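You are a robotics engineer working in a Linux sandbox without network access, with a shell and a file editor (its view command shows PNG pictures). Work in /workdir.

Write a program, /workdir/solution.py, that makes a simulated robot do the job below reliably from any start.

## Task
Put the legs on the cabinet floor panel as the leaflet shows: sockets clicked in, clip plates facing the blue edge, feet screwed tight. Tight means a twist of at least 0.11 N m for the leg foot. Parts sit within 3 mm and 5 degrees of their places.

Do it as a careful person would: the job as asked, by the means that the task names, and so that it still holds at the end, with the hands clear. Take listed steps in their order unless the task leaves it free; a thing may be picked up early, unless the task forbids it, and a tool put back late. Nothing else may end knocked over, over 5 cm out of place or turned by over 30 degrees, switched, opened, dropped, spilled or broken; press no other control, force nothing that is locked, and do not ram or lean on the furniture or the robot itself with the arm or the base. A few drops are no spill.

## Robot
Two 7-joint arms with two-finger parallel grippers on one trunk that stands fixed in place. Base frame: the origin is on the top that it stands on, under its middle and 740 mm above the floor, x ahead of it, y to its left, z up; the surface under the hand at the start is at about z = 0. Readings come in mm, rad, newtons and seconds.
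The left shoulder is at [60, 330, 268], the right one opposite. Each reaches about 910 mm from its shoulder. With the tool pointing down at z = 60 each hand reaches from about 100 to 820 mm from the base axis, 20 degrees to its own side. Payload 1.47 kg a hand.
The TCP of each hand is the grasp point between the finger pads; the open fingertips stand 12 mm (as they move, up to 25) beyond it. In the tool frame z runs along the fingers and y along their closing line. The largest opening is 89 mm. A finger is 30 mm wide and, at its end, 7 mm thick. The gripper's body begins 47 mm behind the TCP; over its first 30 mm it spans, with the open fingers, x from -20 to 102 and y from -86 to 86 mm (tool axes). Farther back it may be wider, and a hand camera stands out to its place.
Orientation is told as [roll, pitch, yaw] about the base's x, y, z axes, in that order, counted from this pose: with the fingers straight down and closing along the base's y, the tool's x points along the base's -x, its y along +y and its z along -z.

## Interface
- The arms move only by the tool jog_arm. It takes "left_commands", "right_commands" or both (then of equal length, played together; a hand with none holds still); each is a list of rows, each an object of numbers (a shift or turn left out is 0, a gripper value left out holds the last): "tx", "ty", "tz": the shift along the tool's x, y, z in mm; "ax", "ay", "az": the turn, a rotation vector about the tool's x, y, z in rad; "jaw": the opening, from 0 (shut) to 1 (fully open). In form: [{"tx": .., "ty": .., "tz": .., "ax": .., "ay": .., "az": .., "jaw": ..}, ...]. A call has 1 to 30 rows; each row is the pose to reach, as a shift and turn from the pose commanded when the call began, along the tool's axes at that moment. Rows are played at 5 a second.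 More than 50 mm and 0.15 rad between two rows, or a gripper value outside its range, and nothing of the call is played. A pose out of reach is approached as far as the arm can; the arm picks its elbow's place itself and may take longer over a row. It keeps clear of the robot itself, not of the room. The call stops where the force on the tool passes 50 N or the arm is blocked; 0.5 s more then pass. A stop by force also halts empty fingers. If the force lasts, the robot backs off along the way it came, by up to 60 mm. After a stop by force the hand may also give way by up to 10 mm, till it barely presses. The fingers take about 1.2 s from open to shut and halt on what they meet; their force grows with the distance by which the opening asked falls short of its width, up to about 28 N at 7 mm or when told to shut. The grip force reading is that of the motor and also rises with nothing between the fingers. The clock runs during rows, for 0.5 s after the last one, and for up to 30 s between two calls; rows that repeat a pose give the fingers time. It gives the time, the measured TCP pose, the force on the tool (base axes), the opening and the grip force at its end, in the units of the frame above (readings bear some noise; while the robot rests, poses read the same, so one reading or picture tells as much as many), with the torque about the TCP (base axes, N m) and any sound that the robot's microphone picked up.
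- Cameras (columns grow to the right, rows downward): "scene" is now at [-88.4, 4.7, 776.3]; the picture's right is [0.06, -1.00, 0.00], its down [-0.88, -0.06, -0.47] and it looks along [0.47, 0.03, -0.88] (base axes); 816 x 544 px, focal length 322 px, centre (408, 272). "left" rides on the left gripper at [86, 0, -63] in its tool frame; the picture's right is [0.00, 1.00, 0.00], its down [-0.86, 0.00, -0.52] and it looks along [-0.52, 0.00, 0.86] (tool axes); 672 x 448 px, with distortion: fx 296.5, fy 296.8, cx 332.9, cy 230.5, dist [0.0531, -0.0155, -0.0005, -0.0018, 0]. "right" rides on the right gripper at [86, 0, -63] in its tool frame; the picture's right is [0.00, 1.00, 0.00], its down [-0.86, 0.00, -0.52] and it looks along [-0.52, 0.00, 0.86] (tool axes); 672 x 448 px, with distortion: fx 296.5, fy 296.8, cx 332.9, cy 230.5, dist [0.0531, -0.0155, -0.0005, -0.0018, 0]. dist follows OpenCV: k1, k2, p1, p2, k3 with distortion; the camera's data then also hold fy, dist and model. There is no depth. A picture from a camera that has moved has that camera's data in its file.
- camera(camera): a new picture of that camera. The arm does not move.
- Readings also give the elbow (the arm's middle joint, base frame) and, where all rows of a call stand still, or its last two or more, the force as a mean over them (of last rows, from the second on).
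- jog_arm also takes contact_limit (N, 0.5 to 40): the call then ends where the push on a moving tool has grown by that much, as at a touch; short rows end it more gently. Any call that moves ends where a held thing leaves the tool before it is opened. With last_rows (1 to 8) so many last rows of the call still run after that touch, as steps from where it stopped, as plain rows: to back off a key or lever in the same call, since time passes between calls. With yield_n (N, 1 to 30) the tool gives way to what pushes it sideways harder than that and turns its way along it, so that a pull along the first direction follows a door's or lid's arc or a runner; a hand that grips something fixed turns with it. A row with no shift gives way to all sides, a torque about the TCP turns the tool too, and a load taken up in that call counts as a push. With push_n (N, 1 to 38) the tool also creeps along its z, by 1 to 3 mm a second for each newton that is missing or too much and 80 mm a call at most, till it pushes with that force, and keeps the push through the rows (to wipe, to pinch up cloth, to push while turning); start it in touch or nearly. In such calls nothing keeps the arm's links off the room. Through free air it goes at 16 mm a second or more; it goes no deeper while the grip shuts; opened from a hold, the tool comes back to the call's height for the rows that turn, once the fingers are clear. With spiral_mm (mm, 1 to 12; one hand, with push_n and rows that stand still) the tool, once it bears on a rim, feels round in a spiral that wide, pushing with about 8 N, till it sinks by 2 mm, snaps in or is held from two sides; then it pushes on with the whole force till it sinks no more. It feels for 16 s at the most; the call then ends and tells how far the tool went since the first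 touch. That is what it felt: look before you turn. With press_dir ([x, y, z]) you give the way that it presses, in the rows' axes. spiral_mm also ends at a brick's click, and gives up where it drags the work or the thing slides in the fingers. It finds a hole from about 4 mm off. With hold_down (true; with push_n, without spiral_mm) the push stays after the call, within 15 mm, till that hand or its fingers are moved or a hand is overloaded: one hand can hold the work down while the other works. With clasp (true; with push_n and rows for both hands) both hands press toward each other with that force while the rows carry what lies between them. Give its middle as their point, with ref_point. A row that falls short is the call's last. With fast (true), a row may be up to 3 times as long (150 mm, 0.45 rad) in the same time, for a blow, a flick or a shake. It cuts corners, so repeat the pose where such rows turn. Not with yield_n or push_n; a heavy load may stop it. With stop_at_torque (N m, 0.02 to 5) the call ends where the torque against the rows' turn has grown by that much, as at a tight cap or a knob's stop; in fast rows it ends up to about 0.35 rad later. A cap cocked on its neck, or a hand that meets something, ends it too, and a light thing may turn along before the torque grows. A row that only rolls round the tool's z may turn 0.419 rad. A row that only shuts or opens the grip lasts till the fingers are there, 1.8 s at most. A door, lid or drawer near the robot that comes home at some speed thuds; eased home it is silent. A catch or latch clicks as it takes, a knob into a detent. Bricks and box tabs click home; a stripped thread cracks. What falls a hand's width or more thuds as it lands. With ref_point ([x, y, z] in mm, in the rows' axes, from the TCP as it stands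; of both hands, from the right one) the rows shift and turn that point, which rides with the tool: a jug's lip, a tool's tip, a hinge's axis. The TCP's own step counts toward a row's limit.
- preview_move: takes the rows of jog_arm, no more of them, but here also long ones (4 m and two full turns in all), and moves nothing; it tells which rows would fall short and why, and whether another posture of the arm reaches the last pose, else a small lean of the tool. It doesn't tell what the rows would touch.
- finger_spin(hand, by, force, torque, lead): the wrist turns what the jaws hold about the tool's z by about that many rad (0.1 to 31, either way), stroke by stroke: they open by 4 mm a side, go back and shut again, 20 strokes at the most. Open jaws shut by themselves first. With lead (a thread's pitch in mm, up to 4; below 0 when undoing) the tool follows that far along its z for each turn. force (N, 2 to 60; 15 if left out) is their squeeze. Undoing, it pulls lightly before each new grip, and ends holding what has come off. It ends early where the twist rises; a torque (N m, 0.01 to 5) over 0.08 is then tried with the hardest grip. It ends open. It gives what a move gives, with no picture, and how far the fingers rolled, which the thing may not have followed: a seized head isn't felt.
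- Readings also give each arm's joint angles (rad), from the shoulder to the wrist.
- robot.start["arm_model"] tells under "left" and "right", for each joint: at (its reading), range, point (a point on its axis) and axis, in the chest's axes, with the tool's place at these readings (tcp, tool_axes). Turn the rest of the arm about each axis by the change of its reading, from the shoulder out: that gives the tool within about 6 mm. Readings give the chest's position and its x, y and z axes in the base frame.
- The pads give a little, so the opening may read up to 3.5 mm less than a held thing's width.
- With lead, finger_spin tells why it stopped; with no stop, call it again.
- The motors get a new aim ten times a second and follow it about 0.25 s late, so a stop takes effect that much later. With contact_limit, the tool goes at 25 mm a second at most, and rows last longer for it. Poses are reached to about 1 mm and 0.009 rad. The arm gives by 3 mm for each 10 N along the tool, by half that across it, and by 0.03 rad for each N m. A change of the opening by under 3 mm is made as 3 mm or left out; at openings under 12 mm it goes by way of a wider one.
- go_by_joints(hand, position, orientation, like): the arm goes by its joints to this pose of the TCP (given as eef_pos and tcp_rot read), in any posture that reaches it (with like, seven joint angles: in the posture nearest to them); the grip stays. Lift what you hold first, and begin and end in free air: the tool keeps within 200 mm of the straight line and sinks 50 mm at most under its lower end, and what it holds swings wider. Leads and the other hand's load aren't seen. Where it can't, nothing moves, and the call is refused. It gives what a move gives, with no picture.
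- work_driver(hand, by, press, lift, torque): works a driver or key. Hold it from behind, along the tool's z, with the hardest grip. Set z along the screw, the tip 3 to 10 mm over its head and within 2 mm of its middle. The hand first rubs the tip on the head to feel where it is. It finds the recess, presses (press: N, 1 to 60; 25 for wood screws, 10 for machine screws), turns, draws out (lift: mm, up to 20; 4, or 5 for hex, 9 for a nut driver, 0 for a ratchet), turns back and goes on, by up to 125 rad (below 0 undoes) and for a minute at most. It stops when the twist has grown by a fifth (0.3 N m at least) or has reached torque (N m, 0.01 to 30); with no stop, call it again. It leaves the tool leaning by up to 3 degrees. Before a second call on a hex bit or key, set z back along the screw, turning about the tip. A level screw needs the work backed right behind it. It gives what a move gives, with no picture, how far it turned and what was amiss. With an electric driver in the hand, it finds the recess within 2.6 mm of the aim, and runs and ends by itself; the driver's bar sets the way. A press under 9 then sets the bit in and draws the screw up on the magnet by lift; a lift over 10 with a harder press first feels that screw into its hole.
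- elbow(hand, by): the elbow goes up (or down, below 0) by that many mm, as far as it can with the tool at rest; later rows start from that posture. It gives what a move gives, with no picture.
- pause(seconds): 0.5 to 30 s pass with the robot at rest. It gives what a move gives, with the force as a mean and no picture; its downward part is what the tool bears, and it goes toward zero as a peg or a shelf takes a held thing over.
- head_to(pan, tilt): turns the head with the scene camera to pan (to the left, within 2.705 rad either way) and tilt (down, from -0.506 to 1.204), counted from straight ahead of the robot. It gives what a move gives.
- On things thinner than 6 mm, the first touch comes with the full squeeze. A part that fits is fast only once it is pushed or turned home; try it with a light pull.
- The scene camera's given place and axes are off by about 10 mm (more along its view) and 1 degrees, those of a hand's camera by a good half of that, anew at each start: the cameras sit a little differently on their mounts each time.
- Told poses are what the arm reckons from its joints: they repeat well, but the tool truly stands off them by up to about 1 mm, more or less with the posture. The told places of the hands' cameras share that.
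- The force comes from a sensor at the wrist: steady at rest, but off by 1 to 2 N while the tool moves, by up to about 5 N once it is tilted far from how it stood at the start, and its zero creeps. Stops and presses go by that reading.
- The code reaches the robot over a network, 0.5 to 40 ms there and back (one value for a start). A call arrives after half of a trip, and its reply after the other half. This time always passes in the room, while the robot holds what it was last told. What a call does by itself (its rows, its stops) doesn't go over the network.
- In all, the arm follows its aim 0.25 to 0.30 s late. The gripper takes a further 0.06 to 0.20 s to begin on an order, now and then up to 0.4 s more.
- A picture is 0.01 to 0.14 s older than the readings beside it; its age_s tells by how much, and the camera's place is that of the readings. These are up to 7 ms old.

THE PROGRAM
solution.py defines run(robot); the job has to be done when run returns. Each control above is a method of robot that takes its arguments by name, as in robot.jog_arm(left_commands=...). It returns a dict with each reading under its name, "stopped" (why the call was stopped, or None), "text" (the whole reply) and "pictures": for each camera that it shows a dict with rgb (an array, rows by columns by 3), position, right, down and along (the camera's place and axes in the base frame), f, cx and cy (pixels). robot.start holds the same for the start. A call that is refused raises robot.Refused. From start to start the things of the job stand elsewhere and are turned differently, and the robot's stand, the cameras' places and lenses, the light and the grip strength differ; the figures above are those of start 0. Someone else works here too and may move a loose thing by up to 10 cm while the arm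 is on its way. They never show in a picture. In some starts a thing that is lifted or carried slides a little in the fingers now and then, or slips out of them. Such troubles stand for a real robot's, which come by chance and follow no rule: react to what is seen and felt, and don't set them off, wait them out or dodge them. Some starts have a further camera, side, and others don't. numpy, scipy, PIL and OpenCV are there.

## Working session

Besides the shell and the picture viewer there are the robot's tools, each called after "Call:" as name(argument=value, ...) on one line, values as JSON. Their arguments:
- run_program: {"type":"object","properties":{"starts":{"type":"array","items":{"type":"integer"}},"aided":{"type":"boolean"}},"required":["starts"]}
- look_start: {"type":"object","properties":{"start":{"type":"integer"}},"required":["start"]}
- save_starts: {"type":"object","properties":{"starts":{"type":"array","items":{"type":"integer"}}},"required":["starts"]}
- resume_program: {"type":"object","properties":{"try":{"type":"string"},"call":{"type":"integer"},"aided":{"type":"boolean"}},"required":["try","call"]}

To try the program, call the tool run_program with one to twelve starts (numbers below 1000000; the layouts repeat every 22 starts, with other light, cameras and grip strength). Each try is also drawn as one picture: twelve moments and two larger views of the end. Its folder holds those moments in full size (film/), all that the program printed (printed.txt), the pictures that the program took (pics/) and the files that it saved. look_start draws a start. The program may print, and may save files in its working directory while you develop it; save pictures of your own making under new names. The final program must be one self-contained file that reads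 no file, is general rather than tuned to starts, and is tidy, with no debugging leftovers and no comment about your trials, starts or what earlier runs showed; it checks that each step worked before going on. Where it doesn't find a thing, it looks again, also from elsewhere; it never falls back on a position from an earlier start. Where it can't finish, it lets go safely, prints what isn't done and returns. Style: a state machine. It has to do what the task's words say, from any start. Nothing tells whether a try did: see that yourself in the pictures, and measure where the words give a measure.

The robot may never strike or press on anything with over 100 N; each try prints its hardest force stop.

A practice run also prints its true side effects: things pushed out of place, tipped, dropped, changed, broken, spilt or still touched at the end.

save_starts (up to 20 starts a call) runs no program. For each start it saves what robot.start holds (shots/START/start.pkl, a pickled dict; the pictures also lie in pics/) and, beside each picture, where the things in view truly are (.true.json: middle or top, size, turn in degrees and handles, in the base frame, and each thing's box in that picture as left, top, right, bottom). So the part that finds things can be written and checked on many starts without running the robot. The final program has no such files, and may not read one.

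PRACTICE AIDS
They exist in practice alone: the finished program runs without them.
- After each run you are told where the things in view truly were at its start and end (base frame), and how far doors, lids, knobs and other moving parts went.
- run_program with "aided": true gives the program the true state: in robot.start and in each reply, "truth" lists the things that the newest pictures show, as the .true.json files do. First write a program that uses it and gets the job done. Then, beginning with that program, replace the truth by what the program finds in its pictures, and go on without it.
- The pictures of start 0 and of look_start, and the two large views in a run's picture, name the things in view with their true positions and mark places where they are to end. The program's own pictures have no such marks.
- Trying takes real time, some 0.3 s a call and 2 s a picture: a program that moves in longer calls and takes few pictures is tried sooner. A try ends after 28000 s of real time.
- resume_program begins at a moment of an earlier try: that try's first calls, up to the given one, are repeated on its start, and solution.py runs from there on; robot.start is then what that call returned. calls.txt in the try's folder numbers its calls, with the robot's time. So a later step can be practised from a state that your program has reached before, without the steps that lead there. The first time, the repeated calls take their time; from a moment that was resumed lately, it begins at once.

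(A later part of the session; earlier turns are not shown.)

```bash
cd /workdir; cat src/h_arm.py src/f_room.py
```

```text
# ------------------------------------------------------------------------------ moving an arm

ROWS_PER_CALL = 18
WAY_MARGIN = 30.0    # the room that a way should have
FLIGHT_GAP = 10.0    # the room that a way by the joints must have
LEAST_GAP = 1.0      # the room that a straight way must have
ROBOT_SLACK = 14.0   # further room between the parts of the robot, so that it seldom has to halt by itself
LIFTS = ((25, 0), (55, 0), (110, 0), (170, 0), (240, 0), (40, 90), (130, 90))   # up, and out to the open
OPEN_SPOT = np.array([400.0, 0, 0])
GIVE = 0.25          # mm for each N that the hand pushes with, a little less than it truly gives


class Setback(Exception):
    """A step did not go as planned."""


@dataclass(eq=False)
class Stop:
    """A pose on a route, with its joint angles and what it costs to come by it."""
    pose: np.ndarray
    joints: np.ndarray
    cost: float = 0.0


@cache
def detours(hand):
    """The stops that a route may take in between: none, or one high above the table."""
    poses = [station(hand, outward * DEG, radius, height)
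             for outward in (30, -10, -50, -85) for radius in (280, 420, 560) for height in (240, 360)]
    return [[]] + [[Stop(pose, posture(hand, pose))] for pose in poses if posture(hand, pose) is not None]


def toward_open(pose, distance):
    return shifted(pose, distance * unit((OPEN_SPOT - pose[:3, 3]) * (1, 1, 0)))


def way_cost(gaps, least):
    """What the lack of room on a way costs."""
    return np.where(gaps < least, np.inf, np.maximum(WAY_MARGIN - gaps, 0) / 3).sum()


class Arm:
    """One arm with its gripper, its camera and what it holds."""

    def __init__(self, robot, hand, readings):
        self.robot, self.hand, self.readings = robot, hand, readings
        self.eye = Eye()
        self.room = None
        self.load = None           # the part in the fingers, with its pose in the tool frame
        self.width = 0.0           # the opening with which it was gripped
        self.zero = np.zeros(6)    # force and torque as they read with the hand free
        self.sounds = ""           # what was heard since the hand was last free
        self.barred = []           # poses that the arm failed to reach

    # Readings

    def read(self, name):
        return np.array(self.readings[f"{self.hand}_{name}"], float)

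    def pose(self):
        return frame(self.read("eef_pos"), Rotation.from_euler("xyz", self.read("tcp_rot")).as_matrix() @ TOOL_DOWN)

    def opening(self):
        return float(self.read("opening"))

    def wrench(self):
        return np.r_[self.read("contact_force"), self.read("ft_torque")] - self.zero

    def tare(self):
        self.zero, self.sounds = self.zero + self.wrench(), ""

    def holds(self):
        return self.load is not None and self.opening() > self.width - 7

    def distance(self, pose):
        return flat_distance(pose[:3, 3], SHOULDER[self.hand])

    def look(self):
        picture = self.robot.camera(camera=self.hand)["pictures"][self.hand]
        return View(picture, self.eye, self.pose(), self.opening())

    # Plain moves

    def call(self, control, **arguments):
        """Use one of the robot's controls; tells why the robot stopped, if it did."""
        try:
            reply = getattr(self.robot, control)(**arguments)
        except self.robot.Refused as refusal:
            raise Setback(f"{control} was refused: {refusal}") from None
        self.readings.update(reply)
        self.sounds += str(reply.get("heard") or "")
        if self.load and not self.holds():
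            raise Setback(f"the {self.load.kind.name} slipped out of the fingers")
        return reply["stopped"]

    def play(self, rows, **options):
        return self.call("jog_arm", **{f"{self.hand}_commands": rows}, **options)

    def rows_to(self, poses):
        steps = [inverse(self.pose()) @ pose for pose in poses]
        return [row(step[:3, 3], turn_vector(step[:3, :3])) for step in steps]

    def reaches(self, poses):
        """Whether the robot itself finds that it can go through the poses."""
        reply = self.robot.preview_move(**{f"{self.hand}_commands": self.rows_to(poses)})
        return "fall short" not in reply["text"]

    def follow(self, poses, **options):
        """Go through the poses; tells why the robot stopped, if it did."""
        for first in range(0, len(poses), ROWS_PER_CALL):
            batch = line(self.pose(), poses[first], 48, 0.14) + poses[first + 1:first + ROWS_PER_CALL]
            stopped = self.play(self.rows_to(batch), **options)
            if stopped:
                return stopped
        return None

    def bar(self, pose):
        if row_count(pose, parking(self.hand)) > 1:
            self.barred.append(pose)

    def make_sure(self, poses):
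        """Give up the first of these poses unless the robot can go through them all."""
        if not self.reaches(poses):
            self.bar(poses[0])
            raise Setback(f"the {self.hand} arm would fall short")

    def arrive(self, goal, stopped):
        if stopped or row_count(self.pose(), goal) > 0.35:
            self.bar(goal)
            raise Setback(f"the {self.hand} arm did not arrive: {stopped or 'it fell short'}")

    def go(self, poses):
        """Go through the poses; a hand that sinks goes slowly and stops at a touch."""
        sinks = poses[-1][2, 3] < self.pose()[2, 3] - 8
        self.arrive(poses[-1], self.follow(poses, **({"contact_limit": 8} if sinks else {})))

    def move(self, pose, step=25):
        self.go(line(self.pose(), pose, step))

    def fly(self, pose):
        """Go by the joints, through free air, and end in the plain posture."""
        angles = Rotation.from_matrix(pose[:3, :3] @ TOOL_DOWN).as_euler("xyz")
        try:
            stopped = self.call("go_by_joints", hand=self.hand, position=pose[:3, 3].tolist(),
                                orientation=angles.tolist(), like=posture(self.hand, pose).tolist())
        except Setback:
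            if not self.load or self.holds():
                self.bar(pose)
            raise
        self.arrive(pose, stopped)

    def grip(self, opening):
        self.play([{"jaw": float(np.clip(opening / FULL_OPENING, 0, 1))}])

    def release(self, room=12):
        self.load = None
        self.grip(self.opening() + room)

    # Fine moves: the arm's aim moves in whole millimetres, so these count from the aim, not from the reading

    def nudge(self, offsets, **options):
        return self.play([row(offset @ self.pose()[:3, :3]) for offset in offsets], **options)

    def align(self, point, goal):
        """Bring a point of the tool over the goal."""
        for _ in range(3):
            step = np.round(goal - apply(self.pose(), point)) * (1, 1, 0)
            if not step.any():
                break
            self.nudge([step, step])

    def feel(self, offset, step, limit):
        """Shift slowly by the offset; tells whether the hand met something."""
        count = int(np.ceil(np.linalg.norm(offset) / step))
        for rows in np.array_split(np.ones(count), int(np.ceil(count / 30))):
            if self.nudge(np.outer(rows.cumsum(), offset / count), contact_limit=limit):
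                return True
        return False

    def lower(self, level, limit):
        """Lower the TCP to this level, past any rubbing, or till the hand bears on something."""
        for _ in range(8):
            depth = self.pose()[2, 3] - level
            if depth < 1 or not self.feel(-UP * depth, 1, limit):
                break
            self.nudge([-UP * min(1 + limit / 2, 3)] * 3)
            if self.wrench()[2] > 2.5:
                break

    def twist(self, point):
        """The torque that holds the hand back from turning clockwise about the upright through a point of the tool."""
        return self.wrench()[5] - np.cross(self.pose()[:3, :3] @ point / 1000, self.wrench()[:3])[2]

    def wind(self, poses, point, torque):
        """Turn through the poses; once that goes heavily, go on in small steps till the twist has this size."""
        for first in range(0, len(poses), ROWS_PER_CALL):
            stopped = self.follow(poses[first:first + ROWS_PER_CALL], stop_at_torque=torque)
            if stopped or self.twist(point) > torque / 2:
                for _ in range(24):
                    if self.twist(point) < torque:
                        self.play([row((0, 0, 0), -0.5 * DEG * UP @ self.pose()[:3, :3])] * 2, ref_point=point.tolist())
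                break

    def unload(self):
        """Rise till the hand hardly pushes down."""
        for _ in range(5):
            if self.wrench()[2] < 4:
                break
            self.nudge([UP * GIVE * self.wrench()[2]] * 2)

    def withdraw(self):
        """Rise, or else back out; if no way leads on from there, come upright toward the open."""
        rise = np.clip(240 - self.pose()[2, 3], 0, 90)
        up, out = (line(self.pose(), goal, 15) for goal in (shifted(self.pose(), UP * rise), backed(self.pose(), rise)))
        self.follow(up if self.reaches(up) else out)
        if not self.way_to(parking(self.hand)):
            place = self.pose()[:3, 3]
            upright = frame((*place[:2], max(place[2] + 30, 240)), tool_axes(yaw_of(self.pose())))
            ways = [line(self.pose(), toward_open(upright, distance), 15) for distance in (90, 0)]
            self.follow(max(ways, key=lambda way: min(self.hand_gaps(way, self.opening(), (), self.load).min(), 5)),
                        contact_limit=8)

    # Planning

    def hand_gaps(self, poses, opening, skip=(), load=None, floor=0.0):
        """For each pose, the room around the gripper and its load."""
        spheres = hand_balls(opening)
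        if load:
            spheres = np.vstack([spheres, balls(apply(load.pose, np.vstack(load.kind.pieces)[::5]), 0)])
        points = np.stack([apply(pose, spheres[:, :3]) for pose in poses])
        return (np.minimum(self.room.gaps(points, skip), points[..., 2] - floor) - spheres[:, 3]).min(1)

    def gaps(self, poses, opening, skip=(), load=None, postures=None, floor=0.0):
        """The room around the arm at each pose of a way, the other arm being parked; none if it cannot go that way."""
        postures = postures or [posture(self.hand, pose) for pose in poses]
        if (any(joints is None for joints in postures) or np.abs(np.diff(postures, axis=0)).max(initial=0) > 2
                or any(row_count(pose, barred) < 0.7 for pose in poses for barred in self.barred)):
            return np.full(len(poses), -np.inf)
        other = parked_balls(HANDS[1 - HANDS.index(self.hand)])
        arms = np.stack([arm_balls(self.hand, joints) for joints in postures])
        hands = [placed(pose, hand_balls(opening)) for pose in poses]
        robot = [min(ball_gap(np.vstack([hand, arm]), other), ball_gap(hand, arm[:10]))
                 for arm, hand in zip(arms, hands)]
        slack = ROBOT_SLACK * (1 - self.room.need)
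        return np.min([self.hand_gaps(poses, opening, skip, load, floor), np.array(robot) - slack,
                       (self.room.gaps(arms[:, 9:, :3]) - arms[:, 9:, 3]).min(1)], 0)

    def flight_cost(self, start, goal, opening, load):
        """What the way by the joints costs, from one set of joint angles to another."""
        count = int(1.5 * row_count(tool_pose(self.hand, start), tool_pose(self.hand, goal))) + 3
        postures = list(np.linspace(start, goal, count))
        poses = [tool_pose(self.hand, joints) for joints in postures]
        return way_cost(self.gaps(poses, opening, (), load, postures, self.room.canopy()), FLIGHT_GAP)

    def exits(self, pose, joints, opening, load):
        """The stops on straight ways from a pose at which a flight can begin or end."""
        stops = [Stop(pose, joints, 0.0)]
        least = min(LEAST_GAP, self.gaps([pose], opening, (), load, [joints])[0] - 1)
        for up, out in LIFTS:
            stop = toward_open(shifted(pose, UP * up), out)
            cost = row_count(pose, stop) + way_cost(self.gaps(line(pose, stop, 30), opening, (), load), least)
            stops.append(Stop(stop, posture(self.hand, stop), cost))
        return [stop for stop in stops if stop.cost < np.inf
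                and self.gaps([stop.pose], opening, (), load, [stop.joints], self.room.canopy())[0] >= FLIGHT_GAP]

    def route(self, start, goal, opening, load=None, joints=None):
        """A short and roomy way to the goal, or None: the pose to rise to first, and the poses to fly to."""
        ends = [(start, posture(self.hand, start) if joints is None else joints), (goal, posture(self.hand, goal))]
        if any(end[1] is None for end in ends):
            return None
        ups, downs = (self.exits(*end, opening, load) for end in ends)
        ways = [[up, *middle, down] for up in ups for down in downs for middle in detours(self.hand)]
        lengths = [sum(3 + stop.cost for stop in way) + sum(row_count(a.pose, b.pose) for a, b in zip(way, way[1:]))
                   for way in ways]
        known, best = {}, (np.inf, None)
        for index in np.argsort(lengths):
            cost, way = lengths[index], ways[index]
            for a, b in zip(way, way[1:]):
                if cost < best[0] and (a, b) not in known:
                    known[a, b] = self.flight_cost(a.joints, b.joints, opening, load)
                cost += known.get((a, b), 0)
            if cost < best[0]:
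                best = (cost, [stop.pose for stop in way])
        return best[1]

    def way_to(self, goal):
        """The route from where the arm is."""
        return self.route(self.pose(), goal, self.opening(), self.load, self.read("joint angles"))

    def travel(self, goal):
        """Go to the goal: straight if it is near, else up, across by the joints, and down."""
        near = row_count(self.pose(), goal) < 2.5
        if not (near and self.gaps(line(self.pose(), goal, 15), self.opening(), load=self.load).min() > FLIGHT_GAP):
            for _ in range(3):
                stops = self.way_to(goal)
                if stops is None:
                    self.bar(goal)
                    raise Setback(f"the {self.hand} arm has no free way")
                if row_count(self.pose(), stops[0]) < 0.1:
                    break
                self.move(stops[0])
            for pose in stops[1:]:
                self.fly(pose)
        if row_count(self.pose(), goal) > 0.1:
            self.move(goal)


# ------------------------------------------------------------------------------------ the room

SHOULDER = {"left": np.array([60.0, 330.0, 268.0]), "right": np.array([60.0, -330.0, 268.0])}
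BESIDE_TABLE = 30     # the hand stays this close to the table unless it is above ROOM_HEIGHT
ROOM_HEIGHT = 290
MAST = [rings((54, 0), (54, 85)), block((-160, 72), (-27, 27), (80, 108)),
        np.vstack([circle(20, 108, 8) + (-6, 0, 0), circle(20, 700, 8) + (-185, 0, 0)])]
ARM_FEET = [piece + (*shoulder[:2], 0) for shoulder in SHOULDER.values()
            for piece in (rings((65, 0), (65, 14)), rings((48, 0), (48, 300)), block((-105, 0), (-28, 28), (10, 70)))]


def find_leaflet(views, panel):
    """Pose of the leaflet that stands behind the panel, or None."""
    along, back = np.linspace(-200, 200, 9), np.linspace(-85, 10, 4)
    paper = np.vstack([block((-94,), along, (5,)), block(back, (-206, 206), (0,))])
    wood = np.vstack([block((-102,), along, (0,)), block(back, (-215, 215), (0,))])
    places = block(np.arange(225, 330, 4), np.arange(-110, 111, 4), (0,))
    best = (0.3, None)
    for yaw in np.arange(-9, 9.1, 1.5) * DEG:
        shares = []
        for points in (paper, wood):
            total, seen = 0, 1e-3
            for view in views:
                pixels = view.project(apply(panel, places[:, None] + points @ rot_z(yaw).T))
                total, seen = total + sample(view.wood, pixels) * view.shows(pixels), seen + view.shows(pixels)
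            shares.append((total / seen).mean(1))
        scores = shares[1] - shares[0]
        if scores.max() > best[0]:
            best = (scores.max(), panel @ frame(places[scores.argmax()], rot_z(yaw)))
    return best[1]


def find_table(views, panel):
    """Corners of the rectangle of wood that the panel lies on."""
    grid = Grid((350, 0), 900, 6)
    total, seen = 0, 1e-3
    for view in views:
        value, shown = grid.read(view, view.wood, 0)
        shown *= np.linalg.norm(grid.points - view.centre, axis=-1) < 750
        total, seen = total + value * shown, seen + shown
    wood = cv2.morphologyEx((total > 0.6 * seen).astype(np.uint8), cv2.MORPH_OPEN, np.ones((7, 7), np.uint8))
    labels = cv2.connectedComponents(wood)[1]
    top = labels == labels.flat[np.linalg.norm(grid.points - panel[:3, 3], axis=-1).argmin()]
    return cv2.boxPoints(cv2.minAreaRect(grid.points[top][:, :2].astype(np.float32)))


class Room:
    """What is known of the table and of everything on it."""

    def __init__(self, panel, leaflet, table):
        self.panel, self.parts = panel, []
        self.need = 0.0    # rises to 1 as searches lead nowhere; less room and less likeness are then asked for
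        self.rim = ConvexHull(table).equations
        self.standing = MAST + ARM_FEET + [apply(panel, clamp) for clamp in CLAMPS]
        if leaflet is not None:
            self.standing.append(apply(leaflet, LEAFLET))
        board = apply(panel, block(*np.outer(PANEL_HALF, (-1, 1)), (0, PANEL_TOP)))
        self.fixed = [Solid(corners) for corners in self.standing + [board]]
        spots = Grid(table.mean(0), 900, 4).points.reshape(-1, 3)
        self.spots = spots[self.beyond_rim(spots) < -12]
        self.spots[:, 2] = self.level(self.spots)

    def beyond_rim(self, points):
        return (points[..., :2] @ self.rim[:, :2].T + self.rim[:, 2]).max(-1)

    def beside_table(self, view):
        """Mask of the pixels that look past the table."""
        rows, columns = view.bright.shape
        pixels = np.dstack(np.meshgrid(np.arange(1.5, columns, 4), np.arange(1.5, rows, 4)))
        return cv2.resize((self.beyond_rim(view.on_level(pixels, 0)) > 0).astype(np.uint8), (columns, rows))

    def level(self, points):
        """Height of the surface under the points."""
        return PANEL_TOP * (np.abs(apply(inverse(self.panel), points)[..., :2]) < PANEL_HALF).all(-1)

    def gaps(self, points, skip=()):
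        """Distances of the points from everything but the arms and the parts to skip."""
        overhang = BESIDE_TABLE * (1 + 3 * self.need)
        beside_table = np.maximum(overhang - self.beyond_rim(points), points[..., 2] - ROOM_HEIGHT)
        return np.min([points[..., 2], beside_table] + [solid.gaps(points) for solid in self.fixed]
                      + [part.gaps(points) for part in self.parts if part not in skip], 0)

    def in_sight(self, point, eye):
        """Whether no fixed thing stands between the two."""
        return all(solid.gaps(np.linspace(point, eye, 16)[2:]).min() > 8 for solid in self.fixed)

    def canopy(self):
        """The height to keep a margin above on the way, as a loose thing may have been moved."""
        return LEG.height - 28 if self.loose(LEG) else FOOT.height + 9

    def hole(self, index):
        return self.panel @ frame((*HOLES[index], 0))

    def fitted(self, kind, hole):
        return next((part for part in self.parts if part.kind is kind and part.hole == hole), None)

    def stack(self, hole):
        return [part for part in self.parts if part.hole == hole]

    def hidden(self, view, but=None):
        """Mask of the fingers, the fitted parts, the mast and, unless one part is looked at, all fixed things."""
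        pieces = list(MAST if but else self.standing)
        for part in (part for part in self.parts if part.hole is not None and part is not but):
            # A clip is hidden only by what stands above it.
            level = CLIP.seat + CLIP.height if but and but.kind is CLIP and but.hole == part.hole else 0
            pieces += [np.maximum(piece, (-np.inf, -np.inf, level)) for piece in part.pieces()
                       if piece[:, 2].max() > level]
        return view.fingers | view.cover(pieces, 3)

    def loose(self, kind=None):
        return [part for part in self.parts if part.hole is None and kind in (None, part.kind)]

    def in_the_way(self, kind, holes):
        """The loose parts, of this kind or on the panel, that lie close to one of the holes."""
        return [part for part in self.loose() if (part.kind is kind or self.level(part.middle()))
                and any(flat_distance(part.middle(), self.hole(hole)[:3, 3]) < 110 for hole in holes)]

    def explained(self, view, but=None):
        """Like hidden, but with the loose parts that are surely known."""
        known = [piece for part in self.loose() if not part.doubtful for piece in part.pieces()]
        return self.hidden(view, but) | view.cover(known, 4)

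    def overlapping(self, part):
        """The loose parts that are listed where this one is."""
        return [old for old in self.loose() if old.gaps(np.r_[part.middle()[:2], old.middle()[2]][None])[0] < 10
                or part.gaps(np.r_[old.middle()[:2], part.middle()[2]][None])[0] < 10]

    def take_in(self, view, hidden):
        """Bring the list of loose parts up to date with a view."""
        sight = 1.7 * view.centre[2]
        spots = self.spots[np.linalg.norm(self.spots - view.centre, axis=1) < sight]
        found = find_parts(view, spots[view.shows(view.project(spots), view.fingers * 0)], hidden)
        found = [part for part in found if self.beyond_rim(part.middle()) < -10]
        for part in self.loose():
            pixels = view.project(apply(part.pose, part.kind.inner))
            shown = view.shows(pixels, hidden)
            plain = stands(part.pose) and np.linalg.norm(part.middle() - view.centre) < sight and shown.mean() > 0.7
            if plain and sample(view.wood, pixels[shown]).mean() > 0.6:
                self.parts.remove(part)
        for part in found:
            old = next(iter(self.overlapping(part)), None)
            if old is None:
                self.parts.append(part)
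            elif stands(old.pose) and not old.doubtful:
                moved = part.score > 0.75 and part.kind is old.kind and flat_distance(old.middle(), part.middle()) > 8
                if moved or part.score / part.seen_from > old.score / old.seen_from:
                    vars(old).update(vars(part), tried=old.tried)

    def take_in_strays(self, views):
        """List, as doubtful, whatever these views show that has not been listed."""
        known = list(self.parts)
        for view in views:
            self.take_in(view, self.hidden(view))
        for part in self.parts:
            part.doubtful |= part not in known
        looks = [(view, self.explained(view)) for view in views]
        for lump in find_lumps(looks, self.spots[self.beyond_rim(self.spots) < -22]):
            stray = Part(SOCKET, frame(lump), doubtful=True)
            if not any(part.doubtful for part in self.overlapping(stray)):
                self.parts.append(stray)
```

```bash
cd /workdir; cat src/a_head.py src/b_things.py; cat dev/t17.py dev/t14.py dev/t57.py dev/rv.py dev/sv.py
```

```text
"""Fit the levelling legs to the cabinet floor panel.

The hand cameras find the panel, calibrate themselves on it and find the loose parts. A state
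machine then takes the parts in the leaflet's order (sockets, legs, clips, feet): it looks at a
part closely, picks it, measures how it lies in the fingers, sets it in by feel and checks the
result. Lengths are in mm, angles in rad, poses are 4 x 4 matrices in the base frame.
"""
from collections import Counter
from contextlib import suppress
from dataclasses import dataclass, field, replace
from functools import cache
from itertools import compress, islice

import cv2
import numpy as np
from scipy.ndimage import map_coordinates
from scipy.optimize import least_squares
from scipy.spatial import ConvexHull
from scipy.spatial.transform import Rotation

# ------------------------------------------------------------------------------------ geometry

HANDS = ("left", "right")
UP = np.array([0.0, 0.0, 1.0])
TOOL_DOWN = np.diag([-1.0, 1.0, -1.0])
QUARTER = np.pi / 2
DEG = np.pi / 180


def rot_y(angle):
    c, s, zero = np.cos(angle), np.sin(angle), 0.0 * angle
    return np.array([[c, zero, -s], [zero, zero + 1, zero], [s, zero, c]]).T


def rot_z(angle):
    c, s, zero = np.cos(angle), np.sin(angle), 0.0 * angle
    return np.array([[c, s, zero], [-s, c, zero], [zero, zero, zero + 1]]).T


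def turn(vector):
    return cv2.Rodrigues(np.asarray(vector, float))[0]


def turn_vector(axes):
    return Rotation.from_matrix(axes).as_rotvec()


def frame(place=(0, 0, 0), axes=np.eye(3)):
    pose = np.eye(4)
    pose[:3, :3], pose[:3, 3] = axes, place
    return pose


def inverse(pose):
    return frame(-pose[:3, :3].T @ pose[:3, 3], pose[:3, :3].T)


def apply(pose, points):
    return np.asarray(points, float) @ pose[:3, :3].T + pose[:3, 3]


def shifted(pose, offset):
    return frame(pose[:3, 3] + offset, pose[:3, :3])


def heading(vector):
    return np.arctan2(vector[1], vector[0])


def yaw_of(pose):
    return heading(pose[:3, 0])


def tilt_of(pose):
    return np.arccos(np.clip(pose[2, 2], -1, 1))


def stands(pose):
    return tilt_of(pose) < 4 * DEG


def wrap(angle, period=2 * np.pi):
    return (angle + period / 2) % period - period / 2


def unit(vector):
    return vector / np.maximum(np.linalg.norm(vector, axis=-1, keepdims=True), 1e-9)


def flat_distance(a, b):
    return np.hypot(a[0] - b[0], a[1] - b[1])


def line(start, goal, step, angle=0.12):
    """Poses along the straight way to the goal, the start left out."""
    shift, twist = goal[:3, 3] - start[:3, 3], turn_vector(goal[:3, :3] @ start[:3, :3].T)
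    count = int(max(1, np.ceil(np.linalg.norm(shift) / step), np.ceil(np.linalg.norm(twist) / angle)))
    return [frame(start[:3, 3] + shift * k, turn(twist * k) @ start[:3, :3]) for k in np.arange(1, count + 1) / count]


def row_count(start, goal):
    """About how many rows the way between two poses takes."""
    angle = np.arccos(np.clip((np.sum(start[:3, :3] * goal[:3, :3]) - 1) / 2, -1, 1))
    return max(np.linalg.norm(goal[:3, 3] - start[:3, 3]) / 46, angle / 0.14)


def row(shift, twist=(0, 0, 0)):
    """One row of jog_arm."""
    return dict(zip(("tx", "ty", "tz", "ax", "ay", "az"), map(float, (*shift, *twist))))


def circle(radius, height, count=40):
    angles = np.linspace(0, 2 * np.pi, count, endpoint=False)
    return np.stack([radius * np.cos(angles), radius * np.sin(angles), np.full(count, height)], 1)


def rings(*profile):
    """Corners of a convex solid of revolution, given as (radius, height) pairs."""
    return np.vstack([circle(radius, height) for radius, height in profile])


def block(xs, ys, zs):
    return np.array([[x, y, z] for x in xs for y in ys for z in zs], float)


def studs(*profile):
    """A few points on each of these (radius, height) circles."""
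    return np.vstack([circle(radius, height, 10) for radius, height in profile])


def ring_sectors(inner, outer, height, span, count):
    """Convex pieces of a C-shaped ring whose gap faces -x."""
    angles = np.linspace(-span, span, count + 1)
    return [np.array([[r * np.cos(a), r * np.sin(a), z] for a in pair for r in (inner, outer) for z in (0, height)])
            for pair in zip(angles, angles[1:])]


class Solid:
    """A convex obstacle."""

    def __init__(self, corners):
        self.planes = np.unique(ConvexHull(corners).equations.round(3), axis=0)
        self.low, self.high = corners.min(0), corners.max(0)

    def gaps(self, points):
        """Distances of the points from it, never told too large."""
        gaps = np.linalg.norm(np.maximum(np.maximum(self.low - points, points - self.high), 0), axis=-1)
        near = gaps < 90
        outside = (points[near] @ self.planes[:, :3].T + self.planes[:, 3]).max(-1, initial=-np.inf)
        gaps[near] = np.where(gaps[near] > 0, np.maximum(outside, gaps[near]), outside)
        return gaps


# ---------------------------------------------------------------------------------- the things

PANEL_HALF = np.array([140.0, 200.0])
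PANEL_TOP = 19.0
HOLE_RADIUS = 17.6
# Panel frame: x runs from the blue edge to the back. The two front holes come first.
HOLES = np.array([[-85.0, 140.0], [-85.0, -140.0], [85.0, 140.0], [85.0, -140.0]])
CLAMPS = [block((-half, half), (side * inner, side * 225), (0, top))
          for side in (1, -1) for half, inner, top in ((20, 200, 19), (15, 185, 24))]
LEAFLET = np.vstack([block((-96.5, 96.5), (-210, 210), (0,)), block((38, 42), (-210, 210), (265,))])


@dataclass(eq=False)
class Kind:
    """A sort of part. Its frame has the origin in the middle of its underside."""
    name: str
    count: int
    height: float
    darkness: float       # how much darker than wood it is; below 0 it is lighter
    pieces: list          # convex pieces of its shape
    inner: np.ndarray     # points that lie just inside it
    marks: np.ndarray     # points at which it is surely dark, or surely light
    width: float          # where it is gripped
    tips: float           # height of the fingertips in the grip
    rim: float            # height of its underside where it meets the rim of its place
    seat: float           # height of its underside in its place
    slack: float          # how far above that it may stop when it is lowered
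    falls: list           # its axes in the ways that it may come to lie after a fall
    lies: list            # its axes in the ways that it can be laid down, the nearest to upright first
    holds: list           # closing line, middle and width of the grips that work from any side

    def __post_init__(self):
        self.corners = np.vstack(self.pieces)
        self.solid = Solid(self.corners)

    def resting(self, axes, spot):
        """Its pose when it rests on this spot with these axes."""
        middle = axes @ UP * self.height / 2
        return frame(spot - (middle[0], middle[1], (self.corners @ axes[2]).min()), axes)


def tilts(*degrees):
    return [rot_y(angle * DEG) for angle in degrees]


def round_holds(*profile):
    """Holds from all round on a round part, given as (width, height) pairs."""
    return [(closing, (0, 0, height), width) for width, height in profile for closing in circle(1, 0, 36)[:18]]


SOCKET = Kind("socket", 4, 35, 0.5,
              [rings((16.1, 0), (17.2, 2), (17.2, 10.5)), rings((28.6, 10.5), (28.6, 15.5)),
               rings((22.6, 15.5), (22.6, 35))],
              studs((14, 2), (26, 13), (20, 33)), studs((7, 35)),
              width=46, tips=18.5, rim=19, seat=8.5, slack=5,
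              falls=tilts(0, 40, 75, 107, 145, 180), lies=tilts(0, 18, 107, 180),
              holds=round_holds((57, 13), (46, 28)))
TENON = np.vstack([block((-half + a, half - a), (-half + b, half - b), (z,))
                   for half, z in ((11.7, 0), (12.6, 1.5), (12.6, 18)) for a, b in ((0, 1), (1, 0))])
LEG = Kind("leg", 4, 105, 0.5,
           [TENON, rings((18.7, 18), (18.7, 78.5)), rings((13.4, 78.5), (13.4, 102), (12, 105))],
           studs((10, 3), (16, 22), (16, 50), (16, 76), (11, 102)), studs((14, 30), (14, 70)),
           width=38, tips=51, rim=43.5, seat=26, slack=10,
           falls=tilts(0, 65, 90, 115), lies=tilts(0, 90), holds=round_holds((38, 55), (28, 97)))
CLIP_TOP = np.vstack([circle(22, 19, 24)[np.r_[0:10, 15:24]], block((33,), np.linspace(-22, 22, 9), (19,))])
ON_SIDE = turn((QUARTER, 0, 0))
CLIP = Kind("clip", 2, 20, -0.25,
            ring_sectors(19.9, 24.1, 20, 150 * DEG, 14)
            + [block((22, 31), (-8, 8), (0, 20)), block((30.5, 35), (-25, 25), (0, 20))],
            CLIP_TOP, CLIP_TOP, width=48, tips=13, rim=106, seat=43.5, slack=10,
            falls=tilts(0, 90, -90) + [ON_SIDE], lies=tilts(0, 90) + [ON_SIDE],
            holds=[((0, 1, 0), (0, 0, 10), 48), ((1, 0, 0), (7, 0, 10), 56),
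                   (UP, (4, 20, 10), 20), (UP, (26, 0, 10), 20)])
FOOT = Kind("foot", 4, 38, 0.0,
            [rings((20, 0), (20, 26)), rings((27, 26), (27, 37), (26.5, 38))],
            studs((16, 3), (24, 28), (24, 37)), studs((18, 38), (8, 38)),
            width=53, tips=21, rim=131, seat=106, slack=14,
            falls=tilts(0, 40, 75, 107, 145, 180), lies=tilts(0, 18, 75, 100, 180),
            holds=round_holds((53, 32), (40, 10)))
KINDS = (SOCKET, LEG, CLIP, FOOT)


@dataclass(eq=False)
class Part:
    kind: Kind
    pose: np.ndarray
    score: float = 1.0        # how well its outline agreed with the picture
    shown: float = 1.0        # the share of its outline that the picture showed
    seen_from: float = 0.0    # distance of the camera that measured it, counted larger the less was shown
    hole: int = None          # where it is fitted, or None while it is loose
    fast: bool = False        # a socket has clicked, a foot is tight
    done: bool = False        # it was seen to sit as it should
    doubtful: bool = False    # what it is and how it lies has yet to be found out
    tried: list = field(default_factory=list)    # tool poses from which it could not be made out or gripped

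    def pieces(self):
        return [apply(self.pose, piece) for piece in self.kind.pieces]

    def middle(self):
        return apply(self.pose, UP * self.kind.height / 2)

    def was_tried(self, pose):
        return any(row_count(pose, old) < 6 for old in self.tried)

    def gaps(self, points):
        return self.kind.solid.gaps(apply(inverse(self.pose), points))


def levelled(kind, pose):
    """The pose of a nearly upright part once it stands upright."""
    middle = apply(pose, UP * kind.height / 2)
    return frame((*middle[:2], apply(pose, kind.corners)[:, 2].min()), rot_z(yaw_of(pose)))


def finger_reach(opening):
    """How far the fingertips stand beyond the TCP."""
    return np.sqrt(55.0 ** 2 - (opening / 2 - 8.9) ** 2) - 30.0


def finger_pieces(opening):
    """Convex pieces of the fingers and their links, in the tool frame."""
    pad, tip = opening / 2, finger_reach(opening)
    elbow_y, elbow_z = 56 + 0.35 * opening, tip - 73 - 0.08 * opening
    pieces = []
    for side in (1, -1):
        pieces.append(block((-15, 15), (side * pad, side * (pad + 7)), (tip - 10, tip)))
        pieces.append(block((-16, 16), (side * pad, side * (pad + 15)), (tip - 45, tip - 9)))
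        pieces.append(np.vstack([block((-17, 17), (side * pad, side * (pad + 19)), (tip - 40,)),
                                 block((-17, 17), (side * max(pad - 16, 0), side * elbow_y), (elbow_z,))]))
    return pieces


from t14 import *
def why(arm,pose,opening,skip=(),load=None):
    q=S.posture(arm.hand,pose)
    if q is None: return 'noIK'
    other=S.parked_balls('left' if arm.hand=='right' else 'right')
    A,H=S.arm_balls(arm.hand,q),S.placed(pose,S.hand_balls(opening))
    return f"p{pose[:3,3].round()} q7 {q[6]:.1f} hand {arm.hand_gaps([pose],opening,skip,load)[0]:.0f} arm {(arm.room.gaps(A[9:,:3])-A[9:,3]).min():.0f} other {S.ball_gap(np.vstack([H,A]),other):.0f} self {S.ball_gap(H,A[:10]):.0f}"
old=S.Arm.travel
def travel(self,goal):
    try: old(self,goal)
    except S.Setback:
        start,op=self.pose(),self.opening(); print(' start',why(self,start,op,load=self.load)); print(' goal',why(self,goal,op,load=self.load))
        raise
S.Arm.travel=travel
if __name__=='__main__':
    for k in [int(a) for a in sys.argv[1:]]: sim(k)
from sv import *
C=pickle.load(open('cal.pkl','rb')); R=data.survey_runs(); K={k.name:k for k in S.KINDS}
try: W=pickle.load(open('world.pkl','rb'))
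except Exception:
    W=[]
    for d in R:
        L,T=data.load(d,['top0','top35','top-35','park']); eyes={h:S.Eye(*C[d]['eyes'][h]) for h in S.HANDS}; V=views(L,eyes); P=C[d]['panel']
        W.append((P,S.find_leaflet(V,P),S.find_table(V,P),T))
    pickle.dump(W,open('world.pkl','wb'))
class Fake:
    class Refused(Exception): pass
    def __init__(s):
        s.start={'stopped':None}; s.p={}; s.rows=0; s.flies=0
        for h in S.HANDS: s.start[h+'_contact_force']=s.start[h+'_ft_torque']=[0,0,0]
        for h in S.HANDS: s.set(h,S.parking(h)); s.start[h+'_opening']=89.
    def set(s,h,p):
        s.p[h]=p; q=S.posture(h,p); q=s.start[h+'_joint angles'] if q is None else q
        s.start.update({h+'_eef_pos':p[:3,3],h+'_tcp_rot':S.Rotation.from_matrix(p[:3,:3]@S.TOOL_DOWN).as_euler('xyz'),h+'_joint angles':q})
    def jog_arm(s,**k):
        h=[h for h in S.HANDS if h+'_commands' in k][0]; p0=s.p[h]; last=np.zeros(6); assert len(k[h+'_commands'])<=30
        for r in k[h+'_commands']:
            v=np.array([r.get(n,0) for n in('tx','ty','tz','ax','ay','az')]); assert np.linalg.norm((v-last)[:3])<=50 and np.linalg.norm((v-last)[3:])<=.15,(v,last); last=v
            s.set(h,p0@S.frame(v[:3],S.turn(v[3:]))); s.rows+=1
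            if 'jaw' in r: s.start[h+'_opening']=r['jaw']*89
        return s.start
    def preview_move(s,**k): return {'text':'ok'}
    def go_by_joints(s,hand,position,orientation,like): s.set(hand,S.tool_pose(hand,np.array(like))); s.flies+=1; return s.start
def sim(k,verbose=False):
    P,lf,tb,T=W[k]; room=S.Room(P,lf,tb); room.parts=[S.Part(K[t['kind']],truth_pose(t)) for t in T if t['kind']!='leaflet']
    rb=Fake(); J=S.Job(rb); J.room=room
    for a in J.arms: a.room=room
    out=[]; t0=time.time()
    for it in range(30):
        st=J.choose()
        if st.__name__=='shove':
            way=next(filter(None,(S.shoving_way(J.arms,p) for p in room.loose(J.open_steps()[0][0]))),None)
            if way is None or out.count('SH')>7: out.append('NOSHOVE'); break
            way[1].pose=S.shifted(way[1].pose,way[3]); out.append('SH'); continue
        if st.__name__!='pick': out.append(st.__name__); break
        arm,part,g=J.arm,J.part,J.grip; tag=f"{arm.hand[0]}{part.kind.name[0].upper()}"
        try:
            arm.grip(g.opening); pose=part.pose@g.pose; arm.travel(S.backed(pose,S.HOVER)); arm.move(pose); arm.grip(g.width); room.parts.remove(part); arm.load=S.Part(part.kind,S.inverse(g.pose)); arm.width=g.width; arm.go(S.lift_way(pose))
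            if J.hole is None:
                rest=S.best_rest(arm,J.arms,J.openings,[]); arm.travel(S.lift_way(rest@g.pose)[-1]); arm.load=None; room.parts.append(S.Part(part.kind,rest)); tag+=f"~{g.lean/S.DEG:.0f}w{g.width:.0f}"
            else:
                a=S.best_turn(arm,arm.load,J.hole); seat=S.seat_pose(room,part.kind,J.hole)@S.frame(axes=S.rot_z(a)); arm.travel(S.shifted(seat,S.UP*(part.kind.rim-part.kind.seat+S.HOVER_AT_PLACE))@g.pose)
                home=seat@g.pose; arm.load=None; room.parts.append(S.Part(part.kind,seat,hole=J.hole,done=True)); arm.move(home); arm.grip(g.width+10); arm.move(S.shifted(home,S.UP*90))
                if part.kind is S.CLIP: tag+='['+''.join(a_.hand[0] if S.turning_grip(a_,seat@S.frame(axes=S.rot_z(t*S.DEG)),seat) is not None else '-' for t in (-15,15) for a_ in J.arms)+']'
                if part.kind is S.FOOT:
                    ax=seat[:3,3]; f,l=S.stroke_range(arm,lambda an,r: S.frame(ax+S.UP*r,S.rot_z(an))@S.frame(-ax)@home,65,J.hole); tag+=f'<{(f-l)/S.DEG:.0f}>'
                tag+=str(J.hole)+(f'/{g.lean/S.DEG:.0f}' if g.lean else '')
            if g.room<12: tag+=f"({g.room-(g.opening-g.width)/2:.0f}/{g.opening-g.width:.0f})"
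        except S.Setback as e: out.append(tag+str(part.pose[:2,3].round())+str(e)); break
        out.append(tag)
    print(k,' '.join(out),f'rows {rb.rows} fl {rb.flies} {time.time()-t0:.0f}s',[(p.kind.name,p.pose[:2,3].round().tolist()) for p in room.loose() if p.kind is J.open_steps()[0][0]] if J.open_steps() else '',flush=True)
    return J
if __name__=='__main__':
    for k in [int(a) for a in sys.argv[1:]] or range(22): sim(k)
from rv import *
from t14 import Fake
from collections import Counter
def job_at(T,n):
    room=T.room(n); J=S.Job(Fake()); J.room=room
    for p in room.parts: p.done=p.hole is not None
    for a in J.arms: a.room=room
    return J
def reasons(J,part):
    G=S.grips_around(part); print('grips',len(G))
    for arm in J.arms:
        c=Counter()
        for g in G:
            g=S.replace(g,opening=g.width+7); pose=part.pose@g.pose
            if arm.hand_gaps([pose],g.opening,[part])[0]<=1.5: c['hand']+=1
            elif S.posture(arm.hand,pose) is None: c['ik']+=1
            elif arm.gaps([pose]+S.line(pose,S.backed(pose,S.HOVER),20),g.opening,[part]).min()<=1.5: c['approach']+=1
            elif not S.grip_is_free(arm,part,g): c['lift']+=1
            elif not S.grip_is_reached(arm,part,g): c['route']+=1
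            else: c['ok']+=1
        print(arm.hand,dict(c),'best hand gap',max(arm.hand_gaps([part.pose@g.pose for g in G],g.width+7,[part]).max() for g in G[:1]).round(1))
if __name__=='__main__':
    for tag in sys.argv[1:]:
        T=Try(tag); J=job_at(T,T.log[-1]['n'])
        for p in J.room.loose():
            if not S.stands(p.pose): print(tag,p.kind.name,p.middle().round()); reasons(J,p)
"""Rebuild the views of a try from views.pkl and pics/."""
from sv import *
K={k.name:k for k in S.KINDS}
def run_dir(tag): return glob.glob(f'/workdir/runs/{tag}')[0]
class Try:
    def __init__(s,tag):
        s.d=run_dir(tag); s.log=pickle.load(open(s.d+'/views.pkl','rb'))
        fs=[f for f in sorted(glob.glob(s.d+'/pics/*.png'),key=lambda f:int(f.split('/')[-1].split('_')[0])) if '/000_' not in f and 'scene' not in f]
        assert len(fs)==len(s.log),(len(fs),len(s.log))
        for f,l in zip(fs,s.log): l['file']=f
        s.by={l['n']:l for l in s.log}
    def view(s,n,final=False):
        l=s.by[n]; m=[x for x in s.log if x['hand']==l['hand']][-1] if final else l
        v=S.View(data.loadpic(l['file']),S.Eye(m['mount'].copy(),m['gain'].copy()),l['tool'],l['opening']); v.l=l; return v
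    def room(s,n):
        l=s.by[n]; r=S.Room.__new__(S.Room); r.need=0.0; r.panel=l['panel']; r.standing=l['standing']; r.rim=l['rim']
        r.parts=[S.Part(K[p[0]],p[1],p[3],1,300,p[2]) for p in l['parts']]
        spots=S.Grid((350,0),900,4).points.reshape(-1,3); r.spots=spots[r.beyond_rim(spots)<-12]; r.spots[:,2]=r.level(r.spots)
        board=S.apply(r.panel,S.block((-140,140),(-200,200),(0,19))); r.fixed=[S.Solid(c) for c in r.standing+[board]]
        return r
def draw(v,kind,pose,hid,w=110,size=440,gamma=.6):
    pts,px,n,sh=S.outline(v,kind.pieces,pose,hid); c=v.project(S.apply(pose,[0,0,kind.height/2])).astype(int); x0,y0=np.clip(c-w,0,np.array([672,448])-2*w)
    im=cv2.resize((255*(v.rgb[y0:y0+2*w,x0:x0+2*w,::-1]/255.)**gamma).astype(np.uint8),(size,size),interpolation=cv2.INTER_CUBIC); s=size/2/w
    for p in px: cv2.circle(im,tuple((((p-[x0,y0]+.5)*s-.5)*16).astype(int).tolist()),14,(0,255,0),-1,cv2.LINE_AA,4)
    return im
def label(im,t):
    cv2.putText(im,t,(4,16),0,.5,(0,0,0),3); cv2.putText(im,t,(4,16),0,.5,(255,255,255),1); return im
def sheet(ims,name,cols=4):
    ims=ims+[ims[0]*0]*(-len(ims)%cols)
    cv2.imwrite(f'/workdir/view/{name}.png',np.vstack([np.hstack(ims[i:i+cols]) for i in range(0,len(ims),cols)]))
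import sys,glob,types,time,numpy as np,cv2,pickle
sys.path.insert(0,'/workdir/dev')
import data
np.set_printoptions(suppress=True,linewidth=200,precision=2)
S=types.ModuleType('S'); sys.modules['S']=S
exec(compile(''.join(open(f).read() for f in sorted(glob.glob('/workdir/src/*.py'))),'solution.py','exec'),S.__dict__)
def tool(st,h): return S.frame(st[h+'_eef_pos'],S.Rotation.from_euler('xyz',st[h+'_tcp_rot']).as_matrix()@S.TOOL_DOWN)
def views(L,eyes):
    out=[]
    for l in L:
        h=l['hand']; v=S.View(l['pic'],eyes[h],tool(l['st'],h),l['st'][h+'_opening']); v.tag=l['tag']; v.hand=h; v.file=l['file']; out.append(v)
    return out
def truth_pose(t):
    yaw=(t['yaw']-(90 if t['kind']=='clip' else 0))*S.DEG; K={k.name:k for k in S.KINDS}[t['kind']]
    return S.frame((t['centre'][0],t['centre'][1],t['foot_top_z'][0]),S.rot_z(yaw))@S.frame((-7.5 if t['kind']=='clip' else 0,0,0))
```

```bash
cd /workdir; ls runs | tail -14; ls runs/040_start203; tail -c 2500 runs/040_start203/printed.txt; cat dev/st.sh dev/ln.sh
```

```text
039_start187
039_start189
040_start200
040_start203
040_start204
040_start205
040_start206
040_start207
040_start209
040_start211
040_start212
040_start213
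040_start214
040_start216
calls.txt
debug.txt
film
film.png
pics
printed.txt
solution.py
views.pkl
Setback: go_by_joints was refused: it found no way there; nothing moved
Not done: clip 1
#!/bin/sh
# states of a try from a line on: st.sh tag first count
grep -n "^==\|PRINT" /workdir/runs/$1/debug.txt | awk -F: -v a=$2 '$1>=a' | head -${3:-40} | sed -e 's/ cpu[0-9]*//' -e 's/== //' -e 's/PRINT Setback//' | cut -c1-100 | tr '\n' '|'; echo
#!/bin/sh
sed -n "$2,$3p" /workdir/runs/$1/debug.txt | grep -v " look$" | sed -e 's/ T\[[^]]*\]//' -e 's/^ *//' -e 's/: the force on the tool changed.*/ touch/' | cut -c1-${4:-150}
```

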